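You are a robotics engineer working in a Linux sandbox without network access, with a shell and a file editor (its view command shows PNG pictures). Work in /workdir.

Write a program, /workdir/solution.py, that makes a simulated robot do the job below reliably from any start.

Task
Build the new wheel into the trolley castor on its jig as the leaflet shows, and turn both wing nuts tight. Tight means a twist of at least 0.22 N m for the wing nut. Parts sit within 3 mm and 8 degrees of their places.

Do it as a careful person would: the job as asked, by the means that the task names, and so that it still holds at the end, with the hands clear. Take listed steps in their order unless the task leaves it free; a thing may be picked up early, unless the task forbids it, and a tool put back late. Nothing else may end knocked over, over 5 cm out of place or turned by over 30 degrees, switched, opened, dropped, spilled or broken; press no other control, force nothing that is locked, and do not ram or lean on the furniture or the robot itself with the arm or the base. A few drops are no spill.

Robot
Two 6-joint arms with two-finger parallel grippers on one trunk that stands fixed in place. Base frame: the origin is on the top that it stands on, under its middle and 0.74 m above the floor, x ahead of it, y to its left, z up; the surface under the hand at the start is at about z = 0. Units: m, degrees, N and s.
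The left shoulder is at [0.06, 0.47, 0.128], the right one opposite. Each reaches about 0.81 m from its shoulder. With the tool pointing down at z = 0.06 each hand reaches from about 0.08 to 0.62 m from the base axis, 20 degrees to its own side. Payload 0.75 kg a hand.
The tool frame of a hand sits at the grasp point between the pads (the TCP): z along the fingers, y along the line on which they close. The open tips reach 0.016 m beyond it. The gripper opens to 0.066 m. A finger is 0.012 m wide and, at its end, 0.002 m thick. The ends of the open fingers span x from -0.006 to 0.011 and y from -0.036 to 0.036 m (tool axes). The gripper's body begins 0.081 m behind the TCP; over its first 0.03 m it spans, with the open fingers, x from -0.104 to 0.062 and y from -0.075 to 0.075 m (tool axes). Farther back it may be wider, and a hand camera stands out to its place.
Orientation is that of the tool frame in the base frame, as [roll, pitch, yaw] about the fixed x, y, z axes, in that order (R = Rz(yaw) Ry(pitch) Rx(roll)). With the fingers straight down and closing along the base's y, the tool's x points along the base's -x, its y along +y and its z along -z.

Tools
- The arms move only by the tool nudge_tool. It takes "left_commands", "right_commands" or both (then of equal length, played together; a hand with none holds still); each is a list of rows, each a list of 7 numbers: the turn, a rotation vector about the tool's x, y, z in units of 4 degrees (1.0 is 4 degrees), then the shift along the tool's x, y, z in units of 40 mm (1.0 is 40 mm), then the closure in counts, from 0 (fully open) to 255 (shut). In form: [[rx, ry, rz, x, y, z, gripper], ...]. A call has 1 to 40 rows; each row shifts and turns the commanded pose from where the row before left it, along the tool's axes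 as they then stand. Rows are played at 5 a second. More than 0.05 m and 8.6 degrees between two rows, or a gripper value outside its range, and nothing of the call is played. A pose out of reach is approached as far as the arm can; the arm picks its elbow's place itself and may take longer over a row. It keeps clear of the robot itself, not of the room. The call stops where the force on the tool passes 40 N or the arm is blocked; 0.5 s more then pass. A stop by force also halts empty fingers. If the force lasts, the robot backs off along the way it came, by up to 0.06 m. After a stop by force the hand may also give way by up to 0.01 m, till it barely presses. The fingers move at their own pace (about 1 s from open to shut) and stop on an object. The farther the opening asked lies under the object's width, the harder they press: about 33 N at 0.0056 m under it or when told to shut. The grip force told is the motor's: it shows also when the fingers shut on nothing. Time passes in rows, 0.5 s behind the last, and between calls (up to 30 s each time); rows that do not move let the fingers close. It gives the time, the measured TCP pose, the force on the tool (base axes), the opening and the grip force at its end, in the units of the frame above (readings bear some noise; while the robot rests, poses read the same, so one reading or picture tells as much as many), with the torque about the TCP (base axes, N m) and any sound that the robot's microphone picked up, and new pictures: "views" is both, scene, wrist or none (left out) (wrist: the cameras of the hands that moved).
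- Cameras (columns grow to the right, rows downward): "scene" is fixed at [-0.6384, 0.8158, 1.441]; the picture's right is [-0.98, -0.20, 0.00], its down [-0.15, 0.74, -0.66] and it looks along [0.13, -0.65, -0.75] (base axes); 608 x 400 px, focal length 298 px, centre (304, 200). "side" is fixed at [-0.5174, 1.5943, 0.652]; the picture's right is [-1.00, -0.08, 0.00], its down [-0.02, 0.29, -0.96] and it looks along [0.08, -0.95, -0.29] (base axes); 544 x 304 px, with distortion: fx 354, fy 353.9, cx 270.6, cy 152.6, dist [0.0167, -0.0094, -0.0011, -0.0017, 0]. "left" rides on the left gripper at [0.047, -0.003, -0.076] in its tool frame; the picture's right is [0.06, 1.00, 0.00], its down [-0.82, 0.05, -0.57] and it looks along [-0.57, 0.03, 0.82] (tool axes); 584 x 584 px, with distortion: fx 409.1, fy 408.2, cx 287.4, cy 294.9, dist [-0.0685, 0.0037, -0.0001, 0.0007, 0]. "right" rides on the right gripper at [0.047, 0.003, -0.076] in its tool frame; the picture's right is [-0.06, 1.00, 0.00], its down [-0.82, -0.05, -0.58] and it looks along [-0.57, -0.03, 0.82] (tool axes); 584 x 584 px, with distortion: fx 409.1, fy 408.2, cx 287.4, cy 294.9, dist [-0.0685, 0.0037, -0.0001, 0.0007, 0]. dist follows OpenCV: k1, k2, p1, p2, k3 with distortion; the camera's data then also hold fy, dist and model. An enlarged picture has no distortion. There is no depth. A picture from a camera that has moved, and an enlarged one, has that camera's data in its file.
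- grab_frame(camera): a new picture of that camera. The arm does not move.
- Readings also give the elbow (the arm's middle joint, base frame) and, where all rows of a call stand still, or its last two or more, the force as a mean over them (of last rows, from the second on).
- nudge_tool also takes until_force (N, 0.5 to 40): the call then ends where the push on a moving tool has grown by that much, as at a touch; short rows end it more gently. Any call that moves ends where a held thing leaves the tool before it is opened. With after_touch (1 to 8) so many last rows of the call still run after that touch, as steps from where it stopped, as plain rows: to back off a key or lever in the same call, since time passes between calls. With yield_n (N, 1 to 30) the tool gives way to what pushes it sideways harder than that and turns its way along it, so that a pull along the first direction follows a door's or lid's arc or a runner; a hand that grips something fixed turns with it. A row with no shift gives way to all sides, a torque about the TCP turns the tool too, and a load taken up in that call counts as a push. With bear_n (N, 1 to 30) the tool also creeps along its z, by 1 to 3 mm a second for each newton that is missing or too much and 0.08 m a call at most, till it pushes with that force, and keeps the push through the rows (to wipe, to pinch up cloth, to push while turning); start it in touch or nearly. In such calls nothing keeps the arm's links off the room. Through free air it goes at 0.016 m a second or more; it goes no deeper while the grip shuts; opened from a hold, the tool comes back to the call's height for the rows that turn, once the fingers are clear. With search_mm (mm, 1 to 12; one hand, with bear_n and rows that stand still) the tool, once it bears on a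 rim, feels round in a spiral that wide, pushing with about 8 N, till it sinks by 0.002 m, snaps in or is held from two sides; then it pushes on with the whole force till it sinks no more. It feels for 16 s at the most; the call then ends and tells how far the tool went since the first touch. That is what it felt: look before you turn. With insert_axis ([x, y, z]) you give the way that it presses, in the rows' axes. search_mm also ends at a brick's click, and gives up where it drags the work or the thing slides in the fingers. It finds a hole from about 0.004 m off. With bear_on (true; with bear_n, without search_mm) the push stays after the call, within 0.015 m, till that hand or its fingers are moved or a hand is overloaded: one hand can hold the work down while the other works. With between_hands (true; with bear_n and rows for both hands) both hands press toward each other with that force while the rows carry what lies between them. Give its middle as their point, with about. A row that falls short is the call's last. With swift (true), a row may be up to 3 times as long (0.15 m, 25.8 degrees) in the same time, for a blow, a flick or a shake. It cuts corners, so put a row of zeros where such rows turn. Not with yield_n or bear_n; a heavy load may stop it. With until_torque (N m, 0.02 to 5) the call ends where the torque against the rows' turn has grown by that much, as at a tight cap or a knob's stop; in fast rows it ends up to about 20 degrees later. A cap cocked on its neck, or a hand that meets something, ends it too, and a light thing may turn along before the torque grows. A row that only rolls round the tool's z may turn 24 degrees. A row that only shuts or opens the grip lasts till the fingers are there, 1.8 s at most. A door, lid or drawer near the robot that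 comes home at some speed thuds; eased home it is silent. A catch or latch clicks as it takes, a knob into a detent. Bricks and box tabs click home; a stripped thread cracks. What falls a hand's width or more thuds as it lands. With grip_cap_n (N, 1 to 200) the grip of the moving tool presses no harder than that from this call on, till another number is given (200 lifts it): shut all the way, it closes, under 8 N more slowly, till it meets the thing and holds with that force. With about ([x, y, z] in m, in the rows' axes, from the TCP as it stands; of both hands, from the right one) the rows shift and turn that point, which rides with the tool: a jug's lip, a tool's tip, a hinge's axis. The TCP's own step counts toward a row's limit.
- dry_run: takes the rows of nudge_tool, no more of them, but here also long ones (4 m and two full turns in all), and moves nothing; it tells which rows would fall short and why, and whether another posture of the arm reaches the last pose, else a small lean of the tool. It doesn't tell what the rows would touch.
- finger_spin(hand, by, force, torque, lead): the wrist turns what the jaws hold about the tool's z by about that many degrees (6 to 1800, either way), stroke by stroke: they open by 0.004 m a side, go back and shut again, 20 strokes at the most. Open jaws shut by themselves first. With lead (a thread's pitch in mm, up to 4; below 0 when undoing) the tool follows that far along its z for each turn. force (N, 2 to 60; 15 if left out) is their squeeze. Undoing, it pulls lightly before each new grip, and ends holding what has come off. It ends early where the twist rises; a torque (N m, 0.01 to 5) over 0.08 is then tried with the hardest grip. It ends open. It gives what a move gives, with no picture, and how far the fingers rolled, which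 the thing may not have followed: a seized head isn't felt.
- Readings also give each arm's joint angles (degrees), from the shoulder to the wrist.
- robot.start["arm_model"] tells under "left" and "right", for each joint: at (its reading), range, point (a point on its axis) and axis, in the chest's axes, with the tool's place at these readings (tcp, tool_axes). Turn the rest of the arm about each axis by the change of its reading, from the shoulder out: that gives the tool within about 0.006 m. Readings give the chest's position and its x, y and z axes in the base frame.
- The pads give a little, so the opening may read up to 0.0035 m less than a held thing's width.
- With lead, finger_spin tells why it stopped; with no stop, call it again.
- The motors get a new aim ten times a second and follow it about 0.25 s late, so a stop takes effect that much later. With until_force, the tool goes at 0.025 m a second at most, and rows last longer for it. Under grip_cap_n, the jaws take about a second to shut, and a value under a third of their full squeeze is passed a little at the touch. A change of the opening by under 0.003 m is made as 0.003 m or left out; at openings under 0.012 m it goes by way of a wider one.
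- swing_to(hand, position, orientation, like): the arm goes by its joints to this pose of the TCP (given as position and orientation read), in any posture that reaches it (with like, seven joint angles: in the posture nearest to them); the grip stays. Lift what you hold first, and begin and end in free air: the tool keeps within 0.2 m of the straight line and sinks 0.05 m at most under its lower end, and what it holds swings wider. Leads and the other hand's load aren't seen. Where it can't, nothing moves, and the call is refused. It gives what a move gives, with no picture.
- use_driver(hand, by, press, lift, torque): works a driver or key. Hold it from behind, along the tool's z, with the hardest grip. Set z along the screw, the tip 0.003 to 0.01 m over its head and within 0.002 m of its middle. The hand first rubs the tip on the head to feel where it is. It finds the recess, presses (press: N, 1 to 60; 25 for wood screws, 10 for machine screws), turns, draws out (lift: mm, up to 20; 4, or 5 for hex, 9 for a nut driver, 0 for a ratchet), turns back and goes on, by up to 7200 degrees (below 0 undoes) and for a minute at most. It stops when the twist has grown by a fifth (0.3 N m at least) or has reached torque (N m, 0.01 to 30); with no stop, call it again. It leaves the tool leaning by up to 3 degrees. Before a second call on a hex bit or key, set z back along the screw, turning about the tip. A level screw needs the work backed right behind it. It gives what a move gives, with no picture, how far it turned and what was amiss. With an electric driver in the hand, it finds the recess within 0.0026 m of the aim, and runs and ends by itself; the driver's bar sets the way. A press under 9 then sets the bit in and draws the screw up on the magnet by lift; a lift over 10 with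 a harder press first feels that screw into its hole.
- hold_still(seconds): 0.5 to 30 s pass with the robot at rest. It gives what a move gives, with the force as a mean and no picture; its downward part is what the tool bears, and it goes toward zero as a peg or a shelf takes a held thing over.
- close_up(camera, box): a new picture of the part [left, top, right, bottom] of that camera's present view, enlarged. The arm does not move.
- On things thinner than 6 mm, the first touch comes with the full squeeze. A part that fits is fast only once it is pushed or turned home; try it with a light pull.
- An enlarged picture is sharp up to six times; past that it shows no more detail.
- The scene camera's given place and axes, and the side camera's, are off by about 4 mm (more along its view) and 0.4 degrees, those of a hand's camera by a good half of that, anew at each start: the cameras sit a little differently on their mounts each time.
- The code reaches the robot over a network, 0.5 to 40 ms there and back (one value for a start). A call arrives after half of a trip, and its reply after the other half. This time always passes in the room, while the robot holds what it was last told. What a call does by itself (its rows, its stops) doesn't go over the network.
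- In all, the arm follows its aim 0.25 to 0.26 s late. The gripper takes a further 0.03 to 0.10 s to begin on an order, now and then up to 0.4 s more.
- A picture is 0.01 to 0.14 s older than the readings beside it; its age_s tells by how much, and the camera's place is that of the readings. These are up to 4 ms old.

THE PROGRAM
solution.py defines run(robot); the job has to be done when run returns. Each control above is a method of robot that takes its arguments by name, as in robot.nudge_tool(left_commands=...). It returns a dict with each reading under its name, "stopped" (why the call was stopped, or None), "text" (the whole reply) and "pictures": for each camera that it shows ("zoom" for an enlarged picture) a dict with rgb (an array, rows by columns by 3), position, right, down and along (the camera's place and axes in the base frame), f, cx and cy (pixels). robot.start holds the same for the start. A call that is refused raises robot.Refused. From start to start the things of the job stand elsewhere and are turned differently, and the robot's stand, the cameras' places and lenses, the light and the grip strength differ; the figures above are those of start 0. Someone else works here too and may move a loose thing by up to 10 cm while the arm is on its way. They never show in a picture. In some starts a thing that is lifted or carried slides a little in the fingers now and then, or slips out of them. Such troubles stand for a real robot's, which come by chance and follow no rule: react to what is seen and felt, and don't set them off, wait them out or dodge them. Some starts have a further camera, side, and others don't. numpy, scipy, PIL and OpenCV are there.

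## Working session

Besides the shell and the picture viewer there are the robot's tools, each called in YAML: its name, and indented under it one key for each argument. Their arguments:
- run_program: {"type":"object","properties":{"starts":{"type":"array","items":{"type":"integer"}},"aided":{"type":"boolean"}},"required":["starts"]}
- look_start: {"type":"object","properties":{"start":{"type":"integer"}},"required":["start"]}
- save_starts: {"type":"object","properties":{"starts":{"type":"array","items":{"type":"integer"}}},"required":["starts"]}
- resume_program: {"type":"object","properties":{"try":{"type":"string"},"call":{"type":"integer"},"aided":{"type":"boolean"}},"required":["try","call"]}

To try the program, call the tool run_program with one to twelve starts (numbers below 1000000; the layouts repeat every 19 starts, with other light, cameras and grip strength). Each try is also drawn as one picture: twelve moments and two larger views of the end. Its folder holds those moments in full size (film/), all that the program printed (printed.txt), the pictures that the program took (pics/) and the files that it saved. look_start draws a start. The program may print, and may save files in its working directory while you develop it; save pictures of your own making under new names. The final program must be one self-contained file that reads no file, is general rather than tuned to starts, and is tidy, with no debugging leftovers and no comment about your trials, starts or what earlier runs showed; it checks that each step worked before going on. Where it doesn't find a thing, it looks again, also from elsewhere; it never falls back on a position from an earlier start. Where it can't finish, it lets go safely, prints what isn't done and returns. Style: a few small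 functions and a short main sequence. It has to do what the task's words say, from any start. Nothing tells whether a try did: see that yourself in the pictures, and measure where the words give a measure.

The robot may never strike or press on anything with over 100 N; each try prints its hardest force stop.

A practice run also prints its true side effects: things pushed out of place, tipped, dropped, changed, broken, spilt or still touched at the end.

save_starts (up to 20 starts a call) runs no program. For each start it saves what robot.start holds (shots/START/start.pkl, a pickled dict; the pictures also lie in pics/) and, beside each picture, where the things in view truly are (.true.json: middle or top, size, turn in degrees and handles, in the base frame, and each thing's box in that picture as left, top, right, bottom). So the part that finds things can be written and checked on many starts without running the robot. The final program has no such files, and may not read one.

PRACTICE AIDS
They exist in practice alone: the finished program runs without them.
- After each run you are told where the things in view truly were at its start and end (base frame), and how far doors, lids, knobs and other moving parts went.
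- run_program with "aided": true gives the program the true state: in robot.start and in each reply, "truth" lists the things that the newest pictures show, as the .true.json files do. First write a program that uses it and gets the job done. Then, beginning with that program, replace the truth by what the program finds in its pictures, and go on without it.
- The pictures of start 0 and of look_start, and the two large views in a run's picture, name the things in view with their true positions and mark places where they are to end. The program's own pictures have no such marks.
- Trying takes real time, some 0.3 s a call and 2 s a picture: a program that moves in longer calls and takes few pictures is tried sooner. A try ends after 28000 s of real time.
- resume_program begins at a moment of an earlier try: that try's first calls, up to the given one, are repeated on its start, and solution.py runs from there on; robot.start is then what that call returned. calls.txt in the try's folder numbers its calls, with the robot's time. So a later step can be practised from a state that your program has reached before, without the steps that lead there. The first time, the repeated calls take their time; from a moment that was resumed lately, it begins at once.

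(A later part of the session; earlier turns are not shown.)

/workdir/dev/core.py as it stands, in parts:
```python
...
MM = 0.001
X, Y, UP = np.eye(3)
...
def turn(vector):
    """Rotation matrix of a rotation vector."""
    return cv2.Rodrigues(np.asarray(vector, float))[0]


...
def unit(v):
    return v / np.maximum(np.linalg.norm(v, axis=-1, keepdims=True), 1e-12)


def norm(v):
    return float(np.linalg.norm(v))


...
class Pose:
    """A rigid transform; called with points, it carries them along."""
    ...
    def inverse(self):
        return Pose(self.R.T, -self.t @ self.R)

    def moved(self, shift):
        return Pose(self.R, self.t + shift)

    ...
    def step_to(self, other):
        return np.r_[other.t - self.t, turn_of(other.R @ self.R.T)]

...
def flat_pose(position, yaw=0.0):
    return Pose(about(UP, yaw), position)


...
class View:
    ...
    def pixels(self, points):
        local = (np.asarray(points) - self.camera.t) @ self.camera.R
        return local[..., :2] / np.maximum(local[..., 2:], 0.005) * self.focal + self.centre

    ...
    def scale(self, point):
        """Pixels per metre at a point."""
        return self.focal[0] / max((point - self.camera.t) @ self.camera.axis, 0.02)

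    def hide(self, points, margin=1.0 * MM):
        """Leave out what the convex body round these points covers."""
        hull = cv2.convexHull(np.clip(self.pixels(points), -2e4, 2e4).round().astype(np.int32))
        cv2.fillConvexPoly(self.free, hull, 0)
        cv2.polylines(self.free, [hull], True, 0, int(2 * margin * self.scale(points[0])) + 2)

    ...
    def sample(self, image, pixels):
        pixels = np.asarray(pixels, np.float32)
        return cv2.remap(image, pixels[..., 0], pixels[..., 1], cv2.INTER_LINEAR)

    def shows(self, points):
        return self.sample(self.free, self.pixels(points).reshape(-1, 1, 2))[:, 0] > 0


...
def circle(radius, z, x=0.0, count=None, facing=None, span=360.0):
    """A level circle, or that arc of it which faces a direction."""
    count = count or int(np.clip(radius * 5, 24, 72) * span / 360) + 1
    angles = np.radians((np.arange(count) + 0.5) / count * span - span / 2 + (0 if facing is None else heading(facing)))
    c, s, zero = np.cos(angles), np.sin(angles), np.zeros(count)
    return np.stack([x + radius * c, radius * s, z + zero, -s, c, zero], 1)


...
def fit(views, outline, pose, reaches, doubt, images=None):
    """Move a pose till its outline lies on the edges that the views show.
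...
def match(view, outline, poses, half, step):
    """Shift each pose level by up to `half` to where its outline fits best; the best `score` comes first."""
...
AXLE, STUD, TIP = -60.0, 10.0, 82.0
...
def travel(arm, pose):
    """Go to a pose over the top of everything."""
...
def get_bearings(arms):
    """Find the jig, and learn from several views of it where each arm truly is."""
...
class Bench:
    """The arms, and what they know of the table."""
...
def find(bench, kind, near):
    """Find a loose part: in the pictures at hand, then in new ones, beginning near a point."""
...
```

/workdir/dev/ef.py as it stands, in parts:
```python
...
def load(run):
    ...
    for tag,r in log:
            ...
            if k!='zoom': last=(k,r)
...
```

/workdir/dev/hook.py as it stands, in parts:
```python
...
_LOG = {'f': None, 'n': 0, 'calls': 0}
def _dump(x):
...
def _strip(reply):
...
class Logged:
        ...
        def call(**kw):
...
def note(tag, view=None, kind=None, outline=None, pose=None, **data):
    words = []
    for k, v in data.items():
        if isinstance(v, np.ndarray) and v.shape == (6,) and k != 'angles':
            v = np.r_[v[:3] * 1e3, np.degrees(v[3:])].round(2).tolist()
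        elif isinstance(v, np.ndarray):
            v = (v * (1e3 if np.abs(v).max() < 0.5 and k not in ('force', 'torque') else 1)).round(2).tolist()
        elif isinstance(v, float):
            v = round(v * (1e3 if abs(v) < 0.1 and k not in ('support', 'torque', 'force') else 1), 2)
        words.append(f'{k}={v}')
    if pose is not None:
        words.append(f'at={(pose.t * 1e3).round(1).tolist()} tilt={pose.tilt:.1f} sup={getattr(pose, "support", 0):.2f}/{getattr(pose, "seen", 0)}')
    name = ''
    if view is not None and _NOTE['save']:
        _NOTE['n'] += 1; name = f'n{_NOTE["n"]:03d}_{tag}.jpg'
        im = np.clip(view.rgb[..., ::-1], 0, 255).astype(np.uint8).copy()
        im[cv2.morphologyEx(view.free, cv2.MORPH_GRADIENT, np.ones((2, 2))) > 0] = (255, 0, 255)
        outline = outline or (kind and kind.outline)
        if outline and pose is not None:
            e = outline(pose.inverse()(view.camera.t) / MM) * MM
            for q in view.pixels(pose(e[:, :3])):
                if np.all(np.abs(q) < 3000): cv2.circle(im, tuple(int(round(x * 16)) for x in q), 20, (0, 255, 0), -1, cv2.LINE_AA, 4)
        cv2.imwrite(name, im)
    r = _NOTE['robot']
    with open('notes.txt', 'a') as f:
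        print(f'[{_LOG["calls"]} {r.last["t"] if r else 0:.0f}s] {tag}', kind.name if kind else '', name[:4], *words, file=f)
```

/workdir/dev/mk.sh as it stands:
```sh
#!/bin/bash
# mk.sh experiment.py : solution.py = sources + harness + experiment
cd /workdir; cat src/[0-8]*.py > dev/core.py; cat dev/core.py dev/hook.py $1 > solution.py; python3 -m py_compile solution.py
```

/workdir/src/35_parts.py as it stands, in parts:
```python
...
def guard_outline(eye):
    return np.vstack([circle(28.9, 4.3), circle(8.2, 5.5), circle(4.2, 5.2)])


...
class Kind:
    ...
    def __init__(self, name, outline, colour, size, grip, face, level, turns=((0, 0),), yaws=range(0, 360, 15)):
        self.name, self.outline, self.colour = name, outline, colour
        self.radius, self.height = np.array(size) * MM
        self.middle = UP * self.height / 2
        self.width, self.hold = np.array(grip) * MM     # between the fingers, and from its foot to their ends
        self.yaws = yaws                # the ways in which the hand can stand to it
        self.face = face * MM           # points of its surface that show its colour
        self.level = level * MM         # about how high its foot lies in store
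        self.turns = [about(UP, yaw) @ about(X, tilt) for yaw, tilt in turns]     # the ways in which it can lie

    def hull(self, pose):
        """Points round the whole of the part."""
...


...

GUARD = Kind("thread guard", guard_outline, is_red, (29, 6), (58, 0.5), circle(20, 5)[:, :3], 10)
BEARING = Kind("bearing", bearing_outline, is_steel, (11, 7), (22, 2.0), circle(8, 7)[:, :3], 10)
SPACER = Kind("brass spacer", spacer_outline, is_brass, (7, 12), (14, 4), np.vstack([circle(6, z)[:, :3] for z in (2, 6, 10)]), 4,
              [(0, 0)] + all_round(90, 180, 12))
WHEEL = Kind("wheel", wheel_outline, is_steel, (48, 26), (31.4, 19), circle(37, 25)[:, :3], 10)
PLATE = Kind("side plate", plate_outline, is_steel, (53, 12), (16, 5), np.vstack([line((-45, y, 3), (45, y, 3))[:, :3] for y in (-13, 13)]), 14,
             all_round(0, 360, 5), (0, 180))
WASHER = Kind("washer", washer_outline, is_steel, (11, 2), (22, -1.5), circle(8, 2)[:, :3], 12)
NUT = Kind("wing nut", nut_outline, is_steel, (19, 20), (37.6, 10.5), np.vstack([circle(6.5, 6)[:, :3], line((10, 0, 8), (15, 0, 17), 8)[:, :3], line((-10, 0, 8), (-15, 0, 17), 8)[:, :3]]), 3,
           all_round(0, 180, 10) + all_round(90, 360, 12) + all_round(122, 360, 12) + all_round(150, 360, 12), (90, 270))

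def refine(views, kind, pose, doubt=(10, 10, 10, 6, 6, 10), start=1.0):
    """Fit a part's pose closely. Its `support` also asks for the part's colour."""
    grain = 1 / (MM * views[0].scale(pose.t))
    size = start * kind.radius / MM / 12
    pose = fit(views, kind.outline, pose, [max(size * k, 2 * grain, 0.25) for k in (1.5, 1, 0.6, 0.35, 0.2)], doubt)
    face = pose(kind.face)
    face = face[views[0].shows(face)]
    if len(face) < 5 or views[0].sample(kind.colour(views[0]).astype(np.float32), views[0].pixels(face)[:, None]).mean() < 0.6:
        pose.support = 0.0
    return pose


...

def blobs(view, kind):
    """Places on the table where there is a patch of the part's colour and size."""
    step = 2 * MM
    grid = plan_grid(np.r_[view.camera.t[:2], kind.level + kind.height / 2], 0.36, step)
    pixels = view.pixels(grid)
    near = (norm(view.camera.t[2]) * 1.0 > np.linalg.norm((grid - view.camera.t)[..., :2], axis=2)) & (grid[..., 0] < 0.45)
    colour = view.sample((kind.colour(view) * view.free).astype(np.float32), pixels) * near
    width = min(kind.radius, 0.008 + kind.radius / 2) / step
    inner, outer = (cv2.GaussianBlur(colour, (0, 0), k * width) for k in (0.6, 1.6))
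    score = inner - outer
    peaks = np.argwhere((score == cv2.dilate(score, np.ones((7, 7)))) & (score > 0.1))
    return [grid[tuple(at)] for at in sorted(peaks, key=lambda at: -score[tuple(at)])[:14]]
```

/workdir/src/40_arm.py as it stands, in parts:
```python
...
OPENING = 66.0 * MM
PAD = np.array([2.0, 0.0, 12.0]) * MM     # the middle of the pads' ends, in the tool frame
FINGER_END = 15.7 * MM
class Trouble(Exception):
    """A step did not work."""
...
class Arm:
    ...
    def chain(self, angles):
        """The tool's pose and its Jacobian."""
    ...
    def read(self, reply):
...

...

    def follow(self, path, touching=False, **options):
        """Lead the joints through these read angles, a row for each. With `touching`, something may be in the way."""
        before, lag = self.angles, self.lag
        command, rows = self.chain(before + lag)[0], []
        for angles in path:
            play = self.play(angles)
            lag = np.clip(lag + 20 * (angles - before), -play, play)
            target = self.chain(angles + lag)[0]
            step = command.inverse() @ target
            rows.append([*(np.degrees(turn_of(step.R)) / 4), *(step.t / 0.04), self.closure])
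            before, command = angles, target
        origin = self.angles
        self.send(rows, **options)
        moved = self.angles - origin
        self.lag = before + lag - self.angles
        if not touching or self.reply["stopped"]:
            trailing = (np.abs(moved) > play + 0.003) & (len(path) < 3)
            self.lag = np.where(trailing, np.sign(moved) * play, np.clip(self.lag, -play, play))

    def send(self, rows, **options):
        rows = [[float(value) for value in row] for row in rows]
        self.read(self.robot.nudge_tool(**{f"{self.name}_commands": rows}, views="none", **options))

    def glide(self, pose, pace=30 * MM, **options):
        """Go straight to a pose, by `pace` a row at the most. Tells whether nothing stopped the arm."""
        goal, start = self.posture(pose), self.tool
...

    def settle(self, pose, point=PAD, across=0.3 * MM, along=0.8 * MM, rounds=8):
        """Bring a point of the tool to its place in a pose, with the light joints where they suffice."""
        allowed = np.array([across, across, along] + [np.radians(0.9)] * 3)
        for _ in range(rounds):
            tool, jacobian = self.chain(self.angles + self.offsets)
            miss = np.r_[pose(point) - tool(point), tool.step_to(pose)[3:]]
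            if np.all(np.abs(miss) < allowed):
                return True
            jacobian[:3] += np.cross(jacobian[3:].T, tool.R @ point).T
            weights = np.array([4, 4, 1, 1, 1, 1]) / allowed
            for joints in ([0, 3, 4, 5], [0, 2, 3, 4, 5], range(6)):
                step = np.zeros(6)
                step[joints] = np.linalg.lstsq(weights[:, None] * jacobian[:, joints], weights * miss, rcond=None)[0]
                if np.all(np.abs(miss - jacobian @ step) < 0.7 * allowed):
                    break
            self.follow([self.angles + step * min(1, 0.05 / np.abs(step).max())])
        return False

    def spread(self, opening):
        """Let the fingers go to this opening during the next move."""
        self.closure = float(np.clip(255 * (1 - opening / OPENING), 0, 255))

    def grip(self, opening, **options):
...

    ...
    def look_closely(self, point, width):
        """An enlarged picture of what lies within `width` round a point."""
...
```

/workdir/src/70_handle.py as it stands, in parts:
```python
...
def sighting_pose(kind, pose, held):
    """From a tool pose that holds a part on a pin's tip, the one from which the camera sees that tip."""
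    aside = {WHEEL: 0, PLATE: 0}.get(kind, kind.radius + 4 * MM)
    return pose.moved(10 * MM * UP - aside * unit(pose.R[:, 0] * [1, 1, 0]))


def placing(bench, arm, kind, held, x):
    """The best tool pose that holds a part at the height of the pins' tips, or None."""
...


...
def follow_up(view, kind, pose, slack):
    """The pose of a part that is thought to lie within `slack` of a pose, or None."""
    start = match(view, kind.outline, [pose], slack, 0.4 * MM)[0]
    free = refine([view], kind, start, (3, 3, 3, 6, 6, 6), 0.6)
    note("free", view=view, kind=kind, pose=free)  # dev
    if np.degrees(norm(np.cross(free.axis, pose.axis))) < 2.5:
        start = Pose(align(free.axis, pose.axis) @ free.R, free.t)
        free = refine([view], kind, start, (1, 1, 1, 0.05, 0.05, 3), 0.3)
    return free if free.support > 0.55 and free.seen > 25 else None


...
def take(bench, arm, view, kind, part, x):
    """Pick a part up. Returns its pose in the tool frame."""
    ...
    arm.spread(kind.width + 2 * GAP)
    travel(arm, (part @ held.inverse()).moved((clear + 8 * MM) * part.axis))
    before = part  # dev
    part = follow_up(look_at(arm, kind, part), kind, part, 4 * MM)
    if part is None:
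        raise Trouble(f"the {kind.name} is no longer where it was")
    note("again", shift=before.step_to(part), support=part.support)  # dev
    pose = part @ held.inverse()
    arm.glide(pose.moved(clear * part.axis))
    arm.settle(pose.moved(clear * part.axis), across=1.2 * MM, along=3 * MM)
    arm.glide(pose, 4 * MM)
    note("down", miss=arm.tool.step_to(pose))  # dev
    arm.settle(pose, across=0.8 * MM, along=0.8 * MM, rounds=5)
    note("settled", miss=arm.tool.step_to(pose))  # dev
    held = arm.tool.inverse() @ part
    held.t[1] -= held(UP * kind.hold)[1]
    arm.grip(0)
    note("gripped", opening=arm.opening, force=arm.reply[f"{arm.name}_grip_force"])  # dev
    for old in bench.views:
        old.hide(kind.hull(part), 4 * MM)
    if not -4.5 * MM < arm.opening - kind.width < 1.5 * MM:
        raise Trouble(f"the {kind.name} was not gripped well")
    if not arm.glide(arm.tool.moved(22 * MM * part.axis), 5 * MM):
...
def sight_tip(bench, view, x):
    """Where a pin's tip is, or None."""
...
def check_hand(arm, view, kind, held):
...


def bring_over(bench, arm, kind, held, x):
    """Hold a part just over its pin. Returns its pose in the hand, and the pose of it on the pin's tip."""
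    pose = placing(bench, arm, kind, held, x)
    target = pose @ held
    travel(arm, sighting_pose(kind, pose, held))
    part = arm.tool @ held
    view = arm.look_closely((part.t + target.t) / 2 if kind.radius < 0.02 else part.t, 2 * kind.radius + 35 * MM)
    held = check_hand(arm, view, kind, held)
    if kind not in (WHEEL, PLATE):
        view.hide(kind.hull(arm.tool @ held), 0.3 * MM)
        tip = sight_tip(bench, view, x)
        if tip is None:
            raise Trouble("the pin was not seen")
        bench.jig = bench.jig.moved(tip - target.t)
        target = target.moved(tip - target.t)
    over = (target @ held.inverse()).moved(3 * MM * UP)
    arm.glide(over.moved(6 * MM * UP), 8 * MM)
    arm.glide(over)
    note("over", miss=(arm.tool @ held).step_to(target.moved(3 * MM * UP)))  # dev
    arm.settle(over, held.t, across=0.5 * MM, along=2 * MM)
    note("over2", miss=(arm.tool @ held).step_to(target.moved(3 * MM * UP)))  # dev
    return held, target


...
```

View /workdir/pics/a.png

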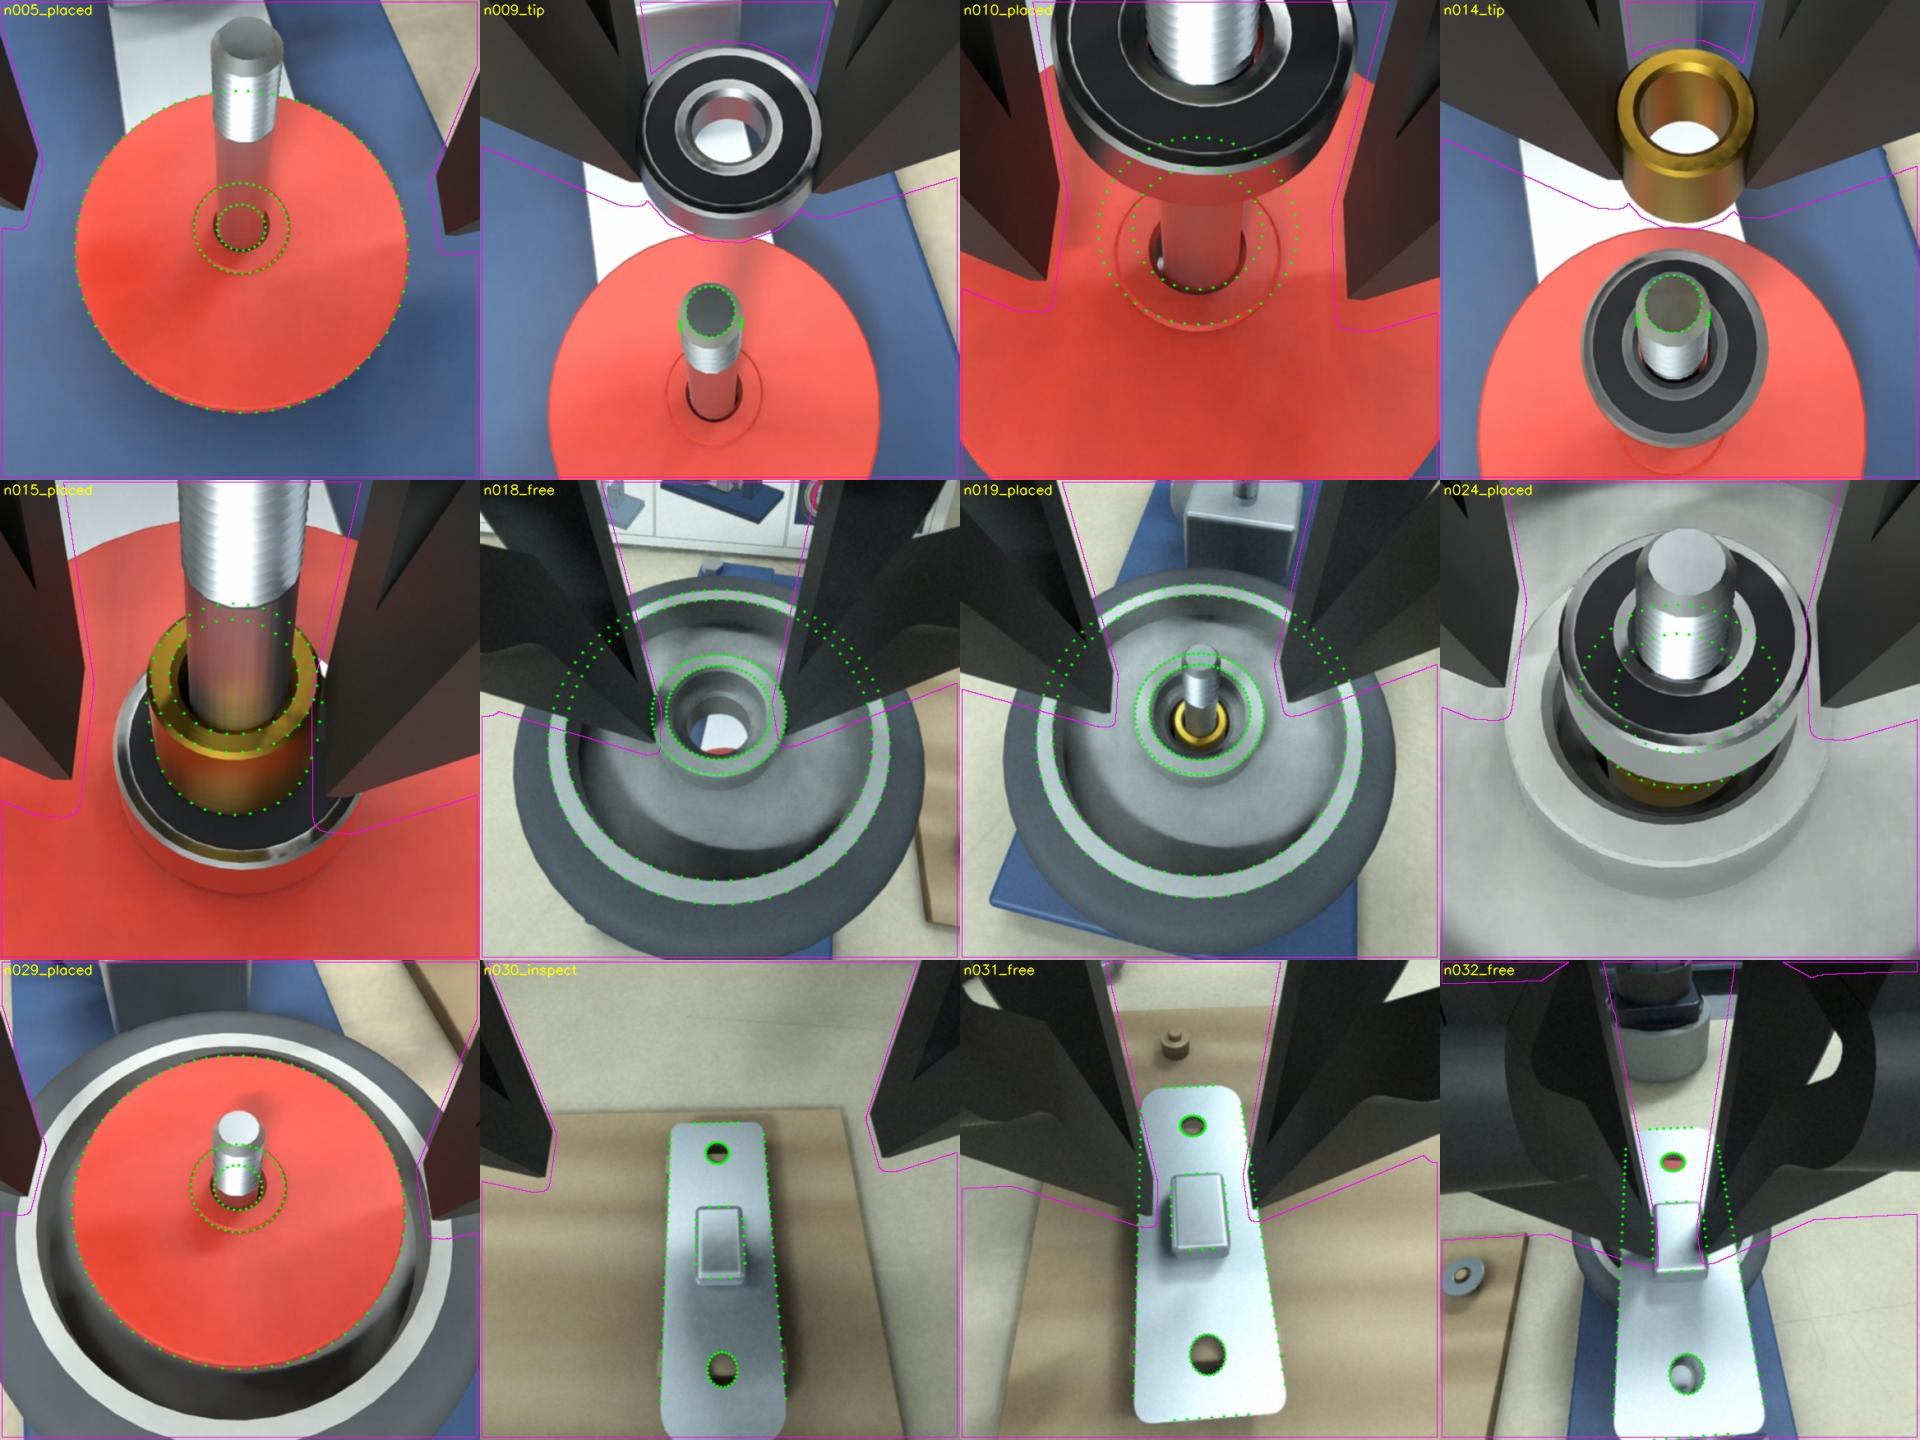

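```bash
cd /workdir
python3 - <<'EOF'
p='/workdir/src/40_arm.py'; s=open(p).read()
a=s.index('    def settle('); b=s.index('    def spread(')
s=s[:a]+'''    def raised(self, pose, point, rise):
        """The pose from which `settle` comes down by `rise` to a pose."""
        out = (pose(point) - self.shoulder) * [1, 1, 0]
        R = turn(0.75 * rise * np.cross(out, UP) / (out @ out)) @ pose.R
        return Pose(R, pose(point) + rise * UP - R @ point)

    def settle(self, pose, point=PAD, across=0.5 * MM, guided=-np.inf, stride=2.5 * MM, patience=3):
        """Bring a point of the tool over its place in a pose and down to it. Returns how far above it stays.

        Only the shoulder lowers it and only light joints steer it, so that a touch does not push it aside.
        Below the height `guided` it is no longer steered. It gives up after `patience` strides without headway.
        """
        stalls = rounds = 0
        while True:
            tool, jacobian = self.chain(self.angles + self.offsets)
            miss = np.r_[pose(point) - tool(point), tool.step_to(pose)[3:]]
            high = -miss[2]
            steered = tool(point)[2] > guided
            sinking = high > 0.7 * MM and stalls < patience
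            rounds += not sinking
            note("settle", miss=miss, force=self.force)  # dev
            if not sinking and (not steered or norm(miss[:2]) < across or rounds > 6):
                return high
            miss *= steered
            miss[2] = -min(high, stride) * sinking
            jacobian[:3] += np.cross(jacobian[3:].T, tool.R @ point).T
            joints = [3, 4, 5] + [1] * bool(sinking) + [0] * bool(abs(miss[3:] @ jacobian[3:, 3]) > 0.012)
            weights = np.array([1, 1, 1 if sinking else 0, 0.01, 0.01, 0.01])
            step = np.zeros(6)
            step[joints] = np.linalg.lstsq(weights[:, None] * jacobian[:, joints], weights * miss, rcond=None)[0]
            self.follow([self.angles + step * min(1, 0.03 / max(np.abs(step).max(), 1e-9))])
            if sinking:
                stalls = stalls + 1 if self.tool(point)[2] - tool(point)[2] > 0.3 * miss[2] else 0

'''+s[b:]
s=s.replace('''    def follow(self, path, touching=False, **options):
        """Lead the joints through these read angles, a row for each. With `touching`, something may be in the way."""''','''    def follow(self, path, **options):
        """Lead the joints through these read angles, a row for each."""''')
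s=s.replace('''        self.lag = before + lag - self.angles
        if not touching or self.reply["stopped"]:
            trailing = (np.abs(moved) > play + 0.003) & (len(path) < 3)
            self.lag = np.where(trailing, np.sign(moved) * play, np.clip(self.lag, -play, play))
''','''        trailing = (np.abs(moved) > play + 0.003) & (len(path) < 3)
        self.lag = np.where(trailing, np.sign(moved) * play, np.clip(before + lag - self.angles, -play, play))
''')
s=s.replace('''    def send(self, rows, **options):
        rows = [[float(value) for value in row] for row in rows]
        self.read(self.robot.nudge_tool(**{f"{self.name}_commands": rows}, views="none", **options))
''','''    def send(self, rows, **options):
        rows = [[float(value) for value in row] for row in rows]
        self.read(self.robot.nudge_tool(**{f"{self.name}_commands": rows}, views="none", **options))
        if self.reply["stopped"]:  # dev
            note("STOPPED", why=self.reply["stopped"])  # dev
''')
open(p,'w').write(s)

p='/workdir/src/35_parts.py'; s=open(p).read()
a=s.index('def refine('); b=s.index('def blobs(')
s=s[:a]+'''def refine(view, kind, pose, doubt=(10, 10, 10, 6, 6, 10), start=1.0):
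    """Fit a part's pose closely."""
    grain = 1 / (MM * view.scale(pose.t))
    size = start * kind.radius / MM / 12
    return fit([view], kind.outline, pose, [max(size * k, 2 * grain, 0.25) for k in (1.5, 1, 0.6, 0.35, 0.2)], doubt)


def has_colour(view, kind, pose):
    face = pose(kind.face)
    face = face[view.shows(face)]
    return len(face) >= 5 and view.sample(kind.colour(view).astype(np.float32), view.pixels(face)[:, None]).mean() > 0.6


def recognise(view, kind, point, half):
    """The best pose for a part whose middle is seen within `half` of a point, or None."""
    poses = [Pose(R, point - R @ kind.middle) for R in kind.turns]
    step = max(min(kind.radius, 0.014 + kind.radius / 5) / 22, 0.8 / view.scale(point))
    poses = match(view, kind.outline, poses, half, step)
    poses = [refine(view, kind, pose) for pose in poses[:4] if pose.score > 0.75 * poses[0].score]
    return max((pose for pose in poses if has_colour(view, kind, pose)), key=lambda pose: pose.support, default=None)


'''+s[b:]
open(p,'w').write(s)

p='/workdir/src/70_handle.py'; s=open(p).read()
s=s.replace('refine([view],','refine(view,')
s=s.replace('''    aside = {WHEEL: 0, PLATE: 0}.get(kind, kind.radius + 4 * MM)
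    return pose.moved(10 * MM * UP - aside * unit(pose.R[:, 0] * [1, 1, 0]))''','''    aside = {WHEEL: 0 * X, PLATE: 27 * MM * Y}.get(kind, (kind.radius + 6 * MM) * X)
    return pose.moved(12 * MM * UP - pose.R @ aside * [1, 1, 0])''')
s=s.replace('''    arm.glide(pose.moved(clear * part.axis))
    arm.settle(pose.moved(clear * part.axis), across=1.2 * MM, along=3 * MM)
    arm.glide(pose, 4 * MM)
    note("down", miss=arm.tool.step_to(pose))  # dev
    arm.settle(pose, across=0.8 * MM, along=0.8 * MM, rounds=5)
    note("settled", miss=arm.tool.step_to(pose))  # dev
''','''    arm.glide(arm.raised(pose, PAD, clear))
    arm.settle(pose, across=0.8 * MM, stride=4 * MM, patience=2)
''')
s=s[:s.index('def bring_over(')]+'''def aim(bench, arm, kind, held, x):
    """Look at a held part and at its pin in one picture. Returns the part's pose in the hand."""
    if kind is PLATE:
        x = min((AXLE, STUD), key=lambda x: norm(bench.jig((x * MM, 0, 0)) - (arm.tool @ arm.mount).t))
    tip, part = bench.jig((x * MM, 0, TIP * MM)), arm.tool @ held
    view = arm.look_closely((part.t + tip) / 2 if kind.radius < 0.02 else part.t, 2 * kind.radius + 38 * MM)
    held = check_hand(arm, view, kind, held)
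    if kind is not WHEEL:
        view.hide(kind.hull(arm.tool @ held), 0.3 * MM)
    if kind is not WHEEL or part(UP * kind.height)[2] < tip[2]:
        seen = sight_tip(bench, view, x)
        if seen is None:
            raise Trouble("the pin was not seen")
        bench.jig = bench.jig.moved(seen - tip)
    return held


def let_go(arm, kind, rise):
    arm.grip(kind.width + 8 * MM)
    note("opened", force=arm.force, z=arm.tool.t[2])  # dev
    arm.glide(arm.tool.moved(rise * UP), 12 * MM)


def put_on(bench, arm, kind, held, x, seat):
    """Thread a held part onto its pin and let go of it."""
    pose = placing(bench, arm, kind, held, x)
    yaw = (pose @ held).yaw - bench.jig.yaw

    def at(z):
        return bench.jig @ flat_pose((x * MM, 0, z * MM), yaw) @ held.inverse()

    travel(arm, sighting_pose(kind, pose, held))
    held = aim(bench, arm, kind, held, x)
    top = TIP
    if kind is WHEEL:
        arm.glide(at(TIP + 4))
        arm.settle(at(TIP + 4), held.t, across=1.2 * MM)
        arm.glide(at(seat + 18), 4 * MM)
        held = aim(bench, arm, kind, held, x)
        top = seat + 12
    arm.glide(arm.raised(at(top - 4), held.t, 12 * MM), 8 * MM)
    arm.settle(at(top + 2), held.t)
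    end = seat if kind in (WHEEL, PLATE) else TIP - 12
    high = arm.settle(at(end), held.t, guided=(top - 2) * MM, patience=2)
    if end * MM + high > (TIP - 3) * MM:
        raise Trouble(f"the {kind.name} did not go onto the pin")
    let_go(arm, kind, (TIP + 28) * MM - arm.tool.t[2])


def height_on_pin(bench, arm, kind, x, seat):
    """How high over its seat a part is seen on its pin, or None."""
    arm.grip(OPENING)
    poses = [bench.jig @ Pose(t=(x * MM, 0, z * MM)) for z in np.arange(seat - 1, TIP + 2)]
    view = arm.look_closely(poses[len(poses) // 2](kind.middle), 2 * kind.radius + 40 * MM)
    for pin in (AXLE, STUD):
        view.hide(bench.jig(np.vstack([circle(4, z, pin)[:, :3] for z in (seat + kind.height / MM, TIP)]) * MM), 0)
    step = kind.radius / 40
    best = match(view, kind.outline, poses, max(0.5 * MM, step), step)[:3]
    part = max((refine(view, kind, pose, (0.3, 0.3, 3, 3, 3, 1), 0.6) for pose in best), key=lambda pose: pose.support)
    note("placed", view=view, kind=kind, pose=part, high=part.t[2] - seat * MM)  # dev
    return part.t[2] - seat * MM if part.support > 0.55 and part.seen > 25 else None


'''
open(p,'w').write(s)

p='/workdir/dev/hook.py'; s=open(p).read()
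s=s.replace("""{r.last["t"] if r else 0:.0f}s] {tag}'""","""{r.last["t"] if r else 0:.0f}s {_time.time() - _T0:.0f}] {tag}'""")
s+='''
_T0 = _time.time()
def checkpoint(bench, **extra):
    """Save the program's state so that a resumed try can go on from this call."""
    state = dict(jig=(bench.jig.R, bench.jig.t), built=[(k.name, p.R, p.t) for k, p in bench.built],
                 busy=bench.busy and bench.busy.name, extra=extra, calls=_LOG['calls'],
                 arms=[dict(offsets=a.offsets, lag=a.lag, closure=a.closure, neutral=a.neutral, mount=(a.mount.R, a.mount.t)) for a in bench.arms],
                 start=_strip(bench.robot.start))
    _pickle.dump(state, open(f'state_{_LOG["calls"]}.pkl', 'wb')); note('checkpoint', **{k: v for k, v in extra.items() if isinstance(v, int)})
def restore(robot, path):
    state = _pickle.load(open(path, 'rb')); now = robot.start; start = state['start']
    for p in start['pictures'].values(): p['rgb'] = cv2.imdecode(p['png'], cv2.IMREAD_COLOR)
    robot.start = start; bench = Bench(robot); bench.jig = Pose(*state['jig']); _LOG['calls'] = state['calls']
    _dump(('origin', None, _strip(start)))
    if 't' not in now: now = robot.hold_still(seconds=0.5)
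    robot.last = now
    kinds = {k.name: k for k in (GUARD, BEARING, SPACER, WHEEL, PLATE, WASHER, NUT)}
    bench.built = [(kinds[n], Pose(R, t)) for n, R, t in state['built']]
    for arm, a in zip(bench.arms, state['arms']):
        arm.offsets, arm.lag, arm.closure, arm.neutral, arm.mount = a['offsets'], a['lag'], a['closure'], a['neutral'], Pose(*a['mount'])
        arm.read(now)
        if arm.name == state['busy']: bench.busy = arm
    return bench, state['extra']
'''
open(p,'w').write(s)
EOF
cat > exp/e3.py <<'EOF'

STEPS = [(GUARD, AXLE, 24), (BEARING, AXLE, 30), (SPACER, AXLE, 37), (WHEEL, AXLE, 30), (BEARING, AXLE, 49), (GUARD, AXLE, 56),
         (PLATE, (AXLE + STUD) / 2, 62), (WASHER, AXLE, 65), (WASHER, STUD, 65)]
def run(robot):
    robot = Logged(robot)
    bench = Bench(robot)
    bench.jig = get_bearings(bench.arms)
    note('jig', pose=bench.jig)
    try:
        for i, (kind, x, seat) in enumerate(STEPS):
            side = 1 if kind in (GUARD, BEARING, SPACER) else -1
            note('=====', kind=kind); checkpoint(bench, step=i)
            arm, view, part = find(bench, kind, np.array([0.27, side * 0.26, 0.01]))
            held = take(bench, arm, view, kind, part, x)
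            put_on(bench, arm, kind, held, x, seat)
            high = height_on_pin(bench, arm, kind, x, seat)
            bench.built.append((kind, Pose(t=(x * MM, 0, seat * MM))))
            if high is None or high > 1.5 * MM:
                checkpoint(bench, step=i); break
        checkpoint(bench, step=9)
    except Exception:
        _tb.print_exc(file=__import__('sys').stdout)
EOF
dev/mk.sh exp/e3.py
```

```text
(no output)
```

run_program:
  starts: [7,8,14]
  aided: true

```text
start 7: the program ran to its end; ended at 163 s after 103 calls; force stops 0; side effects: none; picture: runs/015_start7/film.png
truly, at the start (base frame, m): castor fork middle [0.283, -0.022, 0.041], turned -5.0 degrees; thread guard middle [0.255, 0.337, 0.019], turned 87.0 degrees; thread guard middle [0.251, 0.247, 0.019], turned 87.0 degrees; ball bearing middle [0.346, 0.352, 0.02], turned 87.0 degrees; ball bearing middle [0.34, 0.222, 0.02], turned 87.0 degrees; brass spacer middle [0.378, 0.333, 0.014], turned -27.0 degrees; new trolley wheel middle [0.311, -0.177, 0.027], turned 87.0 degrees; fork side plate middle [0.3, -0.296, 0.026], turned -3.0 degrees; flat washer middle [0.223, -0.132, 0.017], turned 87.0 degrees; flat washer middle [0.22, -0.187, 0.017], turned 87.0 degrees; wing nut middle [0.163, -0.215, 0.01], turned -170.0 degrees; wing nut middle [0.138, -0.335, 0.01], turned -93.0 degrees; wheel board middle [0.278, -0.23, 0.01], turned -93.0 degrees; castor leaflet middle [0.519, 0.055, 0.133], turned -92.0 degrees; hub parts board middle [0.298, 0.289, 0.01], turned -93.0 degrees; shelf divider middle [0.272, 0.182, -0.214], turned -93.0 degrees
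truly, at the end (base frame, m): castor fork middle [0.283, -0.022, 0.041], turned -5.0 degrees; thread guard middle [0.255, 0.337, 0.019], turned 87.0 degrees; thread guard middle [0.223, -0.017, 0.027], turned 67.0 degrees; ball bearing middle [0.223, -0.017, 0.082], turned 158.0 degrees; ball bearing middle [0.339, 0.223, 0.02], turned 87.0 degrees; brass spacer middle [0.378, 0.333, 0.014], turned -27.0 degrees; new trolley wheel middle [0.311, -0.177, 0.027], turned 87.0 degrees; fork side plate middle [0.3, -0.296, 0.026], turned -3.0 degrees; flat washer middle [0.223, -0.132, 0.017], turned 87.0 degrees; flat washer middle [0.22, -0.187, 0.017], turned 87.0 degrees; wing nut middle [0.163, -0.215, 0.01], turned -170.0 degrees; wing nut middle [0.138, -0.335, 0.01], turned -93.0 degrees; wheel board middle [0.278, -0.23, 0.01], turned -93.0 degrees; castor leaflet middle [0.519, 0.055, 0.133], turned -92.0 degrees; hub parts board middle [0.297, 0.29, 0.01], turned -93.0 degrees; shelf divider middle [0.272, 0.182, -0.214], turned -93.0 degrees

start 8: the program ran to its end; ended at 161 s after 110 calls; force stops 0; side effects: none; picture: runs/015_start8/film.png
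truly, at the start (base frame, m): castor fork middle [0.227, 0.049, 0.041], turned -23.0 degrees; thread guard middle [0.18, 0.34, 0.019], turned 93.0 degrees; thread guard middle [0.185, 0.25, 0.019], turned 93.0 degrees; ball bearing middle [0.269, 0.365, 0.02], turned 93.0 degrees; ball bearing middle [0.276, 0.235, 0.02], turned 93.0 degrees; brass spacer middle [0.314, 0.26, 0.014], turned 134.0 degrees; new trolley wheel middle [0.29, -0.165, 0.027], turned 93.0 degrees; fork side plate middle [0.292, -0.285, 0.026], turned 3.0 degrees; wheel board middle [0.263, -0.221, 0.01], turned -87.0 degrees; castor leaflet middle [0.476, 0.055, 0.133], turned -86.0 degrees; hub parts board middle [0.228, 0.297, 0.01], turned -87.0 degrees
truly, at the end (base frame, m): castor fork middle [0.227, 0.049, 0.041], turned -23.0 degrees; thread guard middle [0.18, 0.34, 0.019], turned 93.0 degrees; thread guard middle [0.172, 0.072, 0.027], turned 93.0 degrees; ball bearing middle [0.269, 0.365, 0.02], turned 93.0 degrees; ball bearing middle [0.172, 0.072, 0.074], turned 143.0 degrees; brass spacer middle [0.314, 0.26, 0.014], turned 134.0 degrees; new trolley wheel middle [0.29, -0.165, 0.027], turned 93.0 degrees; fork side plate middle [0.292, -0.285, 0.026], turned 3.0 degrees; wing nut middle [0.125, -0.257, 0.01], turned -103.0 degrees; hub parts board middle [0.228, 0.297, 0.01], turned -87.0 degrees; wheel board middle [0.263, -0.221, 0.01], turned -87.0 degrees; castor leaflet middle [0.476, 0.055, 0.133], turned -86.0 degrees; fittings rack middle [0.251, 0.154, -0.234], turned -87.0 degrees

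start 14: the program ran to its end; ended at 152 s after 101 calls; force stops 0; side effects: none; picture: runs/015_start14/film.png
truly, at the start (base frame, m): castor fork middle [0.276, -0.023, 0.041], turned -153.0 degrees; thread guard middle [0.283, 0.301, 0.019], turned 84.0 degrees; thread guard middle [0.273, 0.211, 0.019], turned 84.0 degrees; ball bearing middle [0.375, 0.31, 0.02], turned 84.0 degrees; ball bearing middle [0.36, 0.181, 0.02], turned 84.0 degrees; brass spacer middle [0.326, 0.18, 0.014], turned -83.0 degrees; new trolley wheel middle [0.306, -0.215, 0.027], turned 84.0 degrees; fork side plate middle [0.287, -0.334, 0.026], turned -6.0 degrees; wing nut middle [0.159, -0.231, 0.01], turned -175.0 degrees; wing nut middle [0.134, -0.328, 0.01], turned 130.0 degrees; castor leaflet middle [0.516, -0.017, 0.133], turned -98.0 degrees; wheel board middle [0.27, -0.267, 0.01], turned -96.0 degrees; hub parts board middle [0.323, 0.251, 0.01], turned -96.0 degrees
truly, at the end (base frame, m): castor fork middle [0.276, -0.023, 0.041], turned -153.0 degrees; thread guard middle [0.283, 0.301, 0.019], turned 83.0 degrees; thread guard middle [0.329, 0.004, 0.027], turned 69.0 degrees; ball bearing middle [0.374, 0.311, 0.02], turned 83.0 degrees; ball bearing middle [0.33, 0.004, 0.083], turned 79.0 degrees; brass spacer middle [0.325, 0.181, 0.014], turned -83.0 degrees; new trolley wheel middle [0.306, -0.215, 0.027], turned 84.0 degrees; fork side plate middle [0.287, -0.334, 0.026], turned -6.0 degrees; flat washer middle [0.215, -0.22, 0.017], turned 84.0 degrees; wing nut middle [0.159, -0.231, 0.01], turned -175.0 degrees; wing nut middle [0.134, -0.328, 0.01], turned 130.0 degrees; castor leaflet middle [0.516, -0.017, 0.133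], turned -98.0 degrees; wheel board middle [0.27, -0.267, 0.01], turned -96.0 degrees; hub parts board middle [0.322, 0.251, 0.01], turned -97.0 degrees
```

```bash
cd /workdir; cat runs/015_start7/notes.txt | sed 's/, / /g' | grep -v free | head -120; for s in 8 14; do grep -E "=====|placed|STOP" runs/015_start$s/notes.txt; done
```

```text
[36 84s 93] jig   at=[285.2 -19.4 0.0] tilt=0.0 sup=0.00/0
[36 84s 93] ===== thread guard 
[36 84s 93] checkpoint   step=0
[41 90s 100] inspect thread guard n001 at=[251.8 249.8 13.9] tilt=1.0 sup=0.84/117
[45 96s 106] again   shift=[0.15 -0.18 1.11 0.0 -0.0 -0.0] support=0.89
[46 97s 106] settle   miss=[0.22 0.58 -11.7 0.92 0.97 -0.14] force=[1.1 -1.6 2.0]
[47 98s 107] settle   miss=[-0.23 -1.16 -6.36 0.63 0.83 0.01] force=[-0.1 -1.5 2.0]
[48 98s 108] settle   miss=[0.01 -1.03 -2.77 0.43 0.51 0.23] force=[-0.7 0.2 3.1]
[49 99s 108] settle   miss=[0.53 -0.38 1.25 0.44 0.0 -0.06] force=[-0.4 0.1 1.9]
[50 100s 111] gripped   opening=56.9 force=32.4
[55 109s 124] held   shift=[0.21 -0.1 -0.52 -0.01 -0.01 0.32] support=0.73
[55 109s 124] tip  n004 shift=[0.14 -0.22 0.0] at=[225.5 -14.4 82.0] tilt=0.0 sup=0.84/31
[56 111s 127] settle   miss=[-1.68 -0.69 -6.77 1.06 0.37 0.17] force=[3.9 -9.7 1.2]
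[57 112s 128] settle   miss=[-0.51 0.12 -4.94 1.22 0.2 0.09] force=[0.8 -0.6 2.1]
[58 112s 129] settle   miss=[0.74 -0.11 -4.22 1.16 0.02 0.08] force=[-1.0 2.6 1.0]
[59 113s 130] settle   miss=[0.93 0.17 -1.94 1.01 0.1 -0.5] force=[0.5 -0.6 0.9]
[60 114s 131] settle   miss=[0.64 0.3 0.74 0.89 0.12 0.02] force=[-0.8 2.3 0.0]
[61 114s 132] settle   miss=[0.32 -0.04 1.62 0.7 0.2 0.03] force=[-1.4 3.4 0.3]
[61 114s 132] settle   miss=[0.32 -0.04 -12.38 0.7 0.2 0.03] force=[-1.4 3.4 0.3]
[62 115s 133] settle   miss=[-0.08 0.31 -10.39 0.6 0.23 0.24] force=[-0.8 1.2 2.2]
[63 116s 134] settle   miss=[-0.3 -0.37 -7.23 0.33 0.33 0.17] force=[-0.1 -0.4 1.9]
[64 117s 135] settle   miss=[-0.21 -0.62 -4.85 0.15 0.4 0.09] force=[0.8 0.4 1.5]
[65 118s 136] settle   miss=[-0.2 -0.55 -2.97 0.06 0.44 0.1] force=[0.7 -0.9 2.0]
[66 118s 137] settle   miss=[0.18 -0.13 0.06 -0.14 0.19 0.01] force=[-0.1 0.7 1.1]
[67 119s 138] opened   force=[0.5 -1.4 3.3] z=84.17
[70 121s 141] placed thread guard n005 high=0.89 at=[225.5 -14.0 24.9] tilt=1.0 sup=0.86/97
[70 121s 141] ===== bearing 
[70 121s 141] checkpoint   step=1
[74 132s 151] inspect bearing n006 at=[346.3 355.4 13.9] tilt=0.3 sup=1.00/80
[76 134s 153] again   shift=[-0.04 -0.44 0.34 0.0 0.0 0.0] support=1.0
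[77 135s 154] settle   miss=[-0.14 -0.21 -11.24 0.44 1.36 0.18] force=[1.2 0.2 2.5]
[78 135s 155] settle   miss=[-0.31 0.0 -7.36 0.36 1.05 0.11] force=[0.2 0.3 2.7]
[79 136s 156] settle   miss=[-0.07 0.03 -2.0 0.19 0.75 0.15] force=[0.7 0.4 1.6]
[80 137s 156] settle   miss=[0.73 -0.3 -0.11 0.1 0.47 -0.43] force=[0.0 -0.2 1.2]
[81 138s 158] gripped   opening=20.2 force=33.3
[86 150s 177] held   shift=[-0.7 -0.1 -1.02 -0.0 -0.0 0.0] support=1.0
[86 150s 177] tip  n009 shift=[0.1 0.39 -0.0] at=[225.6 -14.0 82.0] tilt=0.0 sup=0.89/33
[87 151s 179] settle   miss=[-0.18 -0.51 -2.04 0.55 0.29 -0.07] force=[4.4 -11.3 0.5]
[88 152s 180] settle   miss=[0.58 0.46 -0.81 0.83 0.18 -0.06] force=[0.6 -2.3 2.2]
[89 152s 182] settle   miss=[0.45 -0.6 0.16 0.65 0.25 -0.15] force=[-0.1 0.4 0.8]
[90 153s 183] settle   miss=[0.7 -1.24 2.57 0.27 0.08 -0.14] force=[-2.6 7.6 -1.2]
[91 154s 184] settle   miss=[-0.85 1.47 2.85 0.93 0.45 0.28] force=[1.2 -2.8 1.9]
[92 155s 185] settle   miss=[-0.14 -0.61 3.34 0.34 0.27 -0.23] force=[-1.0 5.6 0.3]
[93 156s 186] settle   miss=[-0.1 -0.62 3.37 0.38 0.13 0.06] force=[0.1 2.6 0.6]
[94 156s 188] settle   miss=[-0.26 0.57 3.59 0.7 0.12 0.07] force=[0.2 -2.9 5.1]
[95 157s 189] settle   miss=[-0.26 0.57 3.59 0.7 0.12 0.07] force=[1.0 -1.1 3.0]
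[95 157s 189] settle   miss=[-0.26 0.57 -10.41 0.7 0.12 0.07] force=[1.0 -1.1 3.0]
[96 158s 191] settle   miss=[-0.26 0.57 -10.31 0.7 0.12 0.07] force=[-0.3 1.0 4.1]
[97 158s 192] settle   miss=[0.56 0.18 -8.91 0.44 0.0 0.07] force=[-1.7 5.7 5.8]
[98 159s 193] settle   miss=[0.59 0.16 -8.5 0.4 -0.09 0.07] force=[-1.9 6.7 9.1]
[99 160s 195] settle   miss=[0.6 0.22 -8.49 0.27 -0.15 0.06] force=[-2.8 8.4 10.2]
[100 161s 196] opened   force=[-1.7 6.0 0.0] z=84.89
[103 163s 198] placed bearing n010 high=48.63 at=[225.6 -14.0 78.6] tilt=0.6 sup=1.00/69
[103 163s 198] checkpoint   step=1
[103 163s 199] checkpoint   step=9
[36 85s 97] ===== thread guard 
[74 122s 146] placed thread guard n005 high=0.53 at=[175.2, 71.2, 24.5] tilt=1.2 sup=0.75/83
[74 122s 146] ===== bearing 
[110 161s 202] placed bearing n010 high=39.74 at=[175.5, 70.0, 69.7] tilt=1.1 sup=1.00/65
[40 87s 98] ===== thread guard 
[71 122s 144] placed thread guard n005 high=0.34 at=[334.9, 4.2, 24.3] tilt=1.2 sup=0.75/83
[71 122s 144] ===== bearing 
[101 152s 183] placed bearing n010 high=49.19 at=[335.6, 3.9, 79.2] tilt=5.9 sup=1.00/69
```

```bash
cd /workdir
python3 - <<'EOF'
p='/workdir/src/40_arm.py'; s=open(p).read()
s=s.replace("            miss *= steered\n","            miss *= 0.65 * steered\n").replace("> 0.012)]","> 0.008)]").replace("jacobian[3:, 3]) > 0.012","jacobian[3:, 3]) > 0.009")
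s=s.replace("rounds > 6","rounds > 2")
open(p,'w').write(s)
p='/workdir/src/35_parts.py'; s=open(p).read()
s=s.replace("circle(28.9, 4.3), circle(8.2, 5.5), circle(4.2, 5.2)","circle(28.9, 4.8), circle(8.2, 6.0), circle(4.2, 5.7)")
s=s.replace("self.width, self.hold = np.array(grip) * MM     # between the fingers, and from its foot to their ends",
"self.width, self.hold, self.rim = np.array(grip) * MM   # fingers: opening, ends over its foot, opening to press it")
for a,b in (("(58, 0.5)","(58, 0.5, 13)"),("(22, 2.0)","(22, 2.0, 16)"),("(14, 4)","(14, 4, 10.5)"),("(31.4, 19)","(31.4, 19, 26)"),("(16, 5)","(16, 5, 8)"),("(22, -1.5)","(22, -1.5, 14)"),("(37.6, 10.5)","(37.6, 10.5, 0)")):
    assert a in s; s=s.replace(a,b)
open(p,'w').write(s)
p='/workdir/src/70_handle.py'; s=open(p).read()
a=s.index("    arm.glide(arm.raised(at(top - 4)"); b=s.index("def height_on_pin")
s=s[:a]+'''    arm.glide(arm.raised(at(top - 3), held.t, 11 * MM), 8 * MM)
    end = seat if kind in (WHEEL, PLATE) else TIP - 12
    high = arm.settle(at(end), held.t, guided=(top - 2) * MM, stride=2 * MM)
    if end * MM + high > (TIP - 2) * MM:
        raise Trouble(f"the {kind.name} did not go onto the pin")
    let_go(arm, kind, (TIP + 30) * MM - arm.tool.t[2])


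def press(bench, arm, kind, x, seat, high):
    """Push a part down its pin with the finger ends."""
    ends = np.array([3 * MM, 0, FINGER_END])
    start = arm.tool

    def at(rise):
        return Pose(start.R, bench.jig((x * MM, 0, seat * MM + kind.height + rise)) - start.R @ ends)

    arm.spread(kind.rim)
    arm.glide(arm.raised(at(high), ends, 9 * MM), 6 * MM)
    left = high + arm.settle(at(high + MM), ends, across=0.8 * MM) + MM
    for _ in range(30):
        before = left
        arm.glide(at(max(left - 7 * MM, -3 * MM)), 4 * MM)
        left = arm.tool(ends)[2] - at(0)(ends)[2]
        note("press", left=left, miss=arm.tool.step_to(at(left)), force=arm.force)  # dev
        if arm.reply["stopped"] or before - left < 0.3 * MM and (left < MM or arm.force[2] > 31):
            break
    arm.glide(arm.tool.moved(14 * MM * UP), 8 * MM)
    arm.glide(start, 12 * MM)


'''+s[b:]
open(p,'w').write(s)
p='/workdir/exp/e3.py'; s=open(p).read()
s=s.replace('''            bench.built''','''            for _ in range(2):
                if high is not None and high > 1.0 * MM:
                    press(bench, arm, kind, x, seat, high)
                    high = height_on_pin(bench, arm, kind, x, seat)
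            bench.built''')
open(p,'w').write(s)
EOF
dev/mk.sh exp/e3.py
```

```text
(no output)
```

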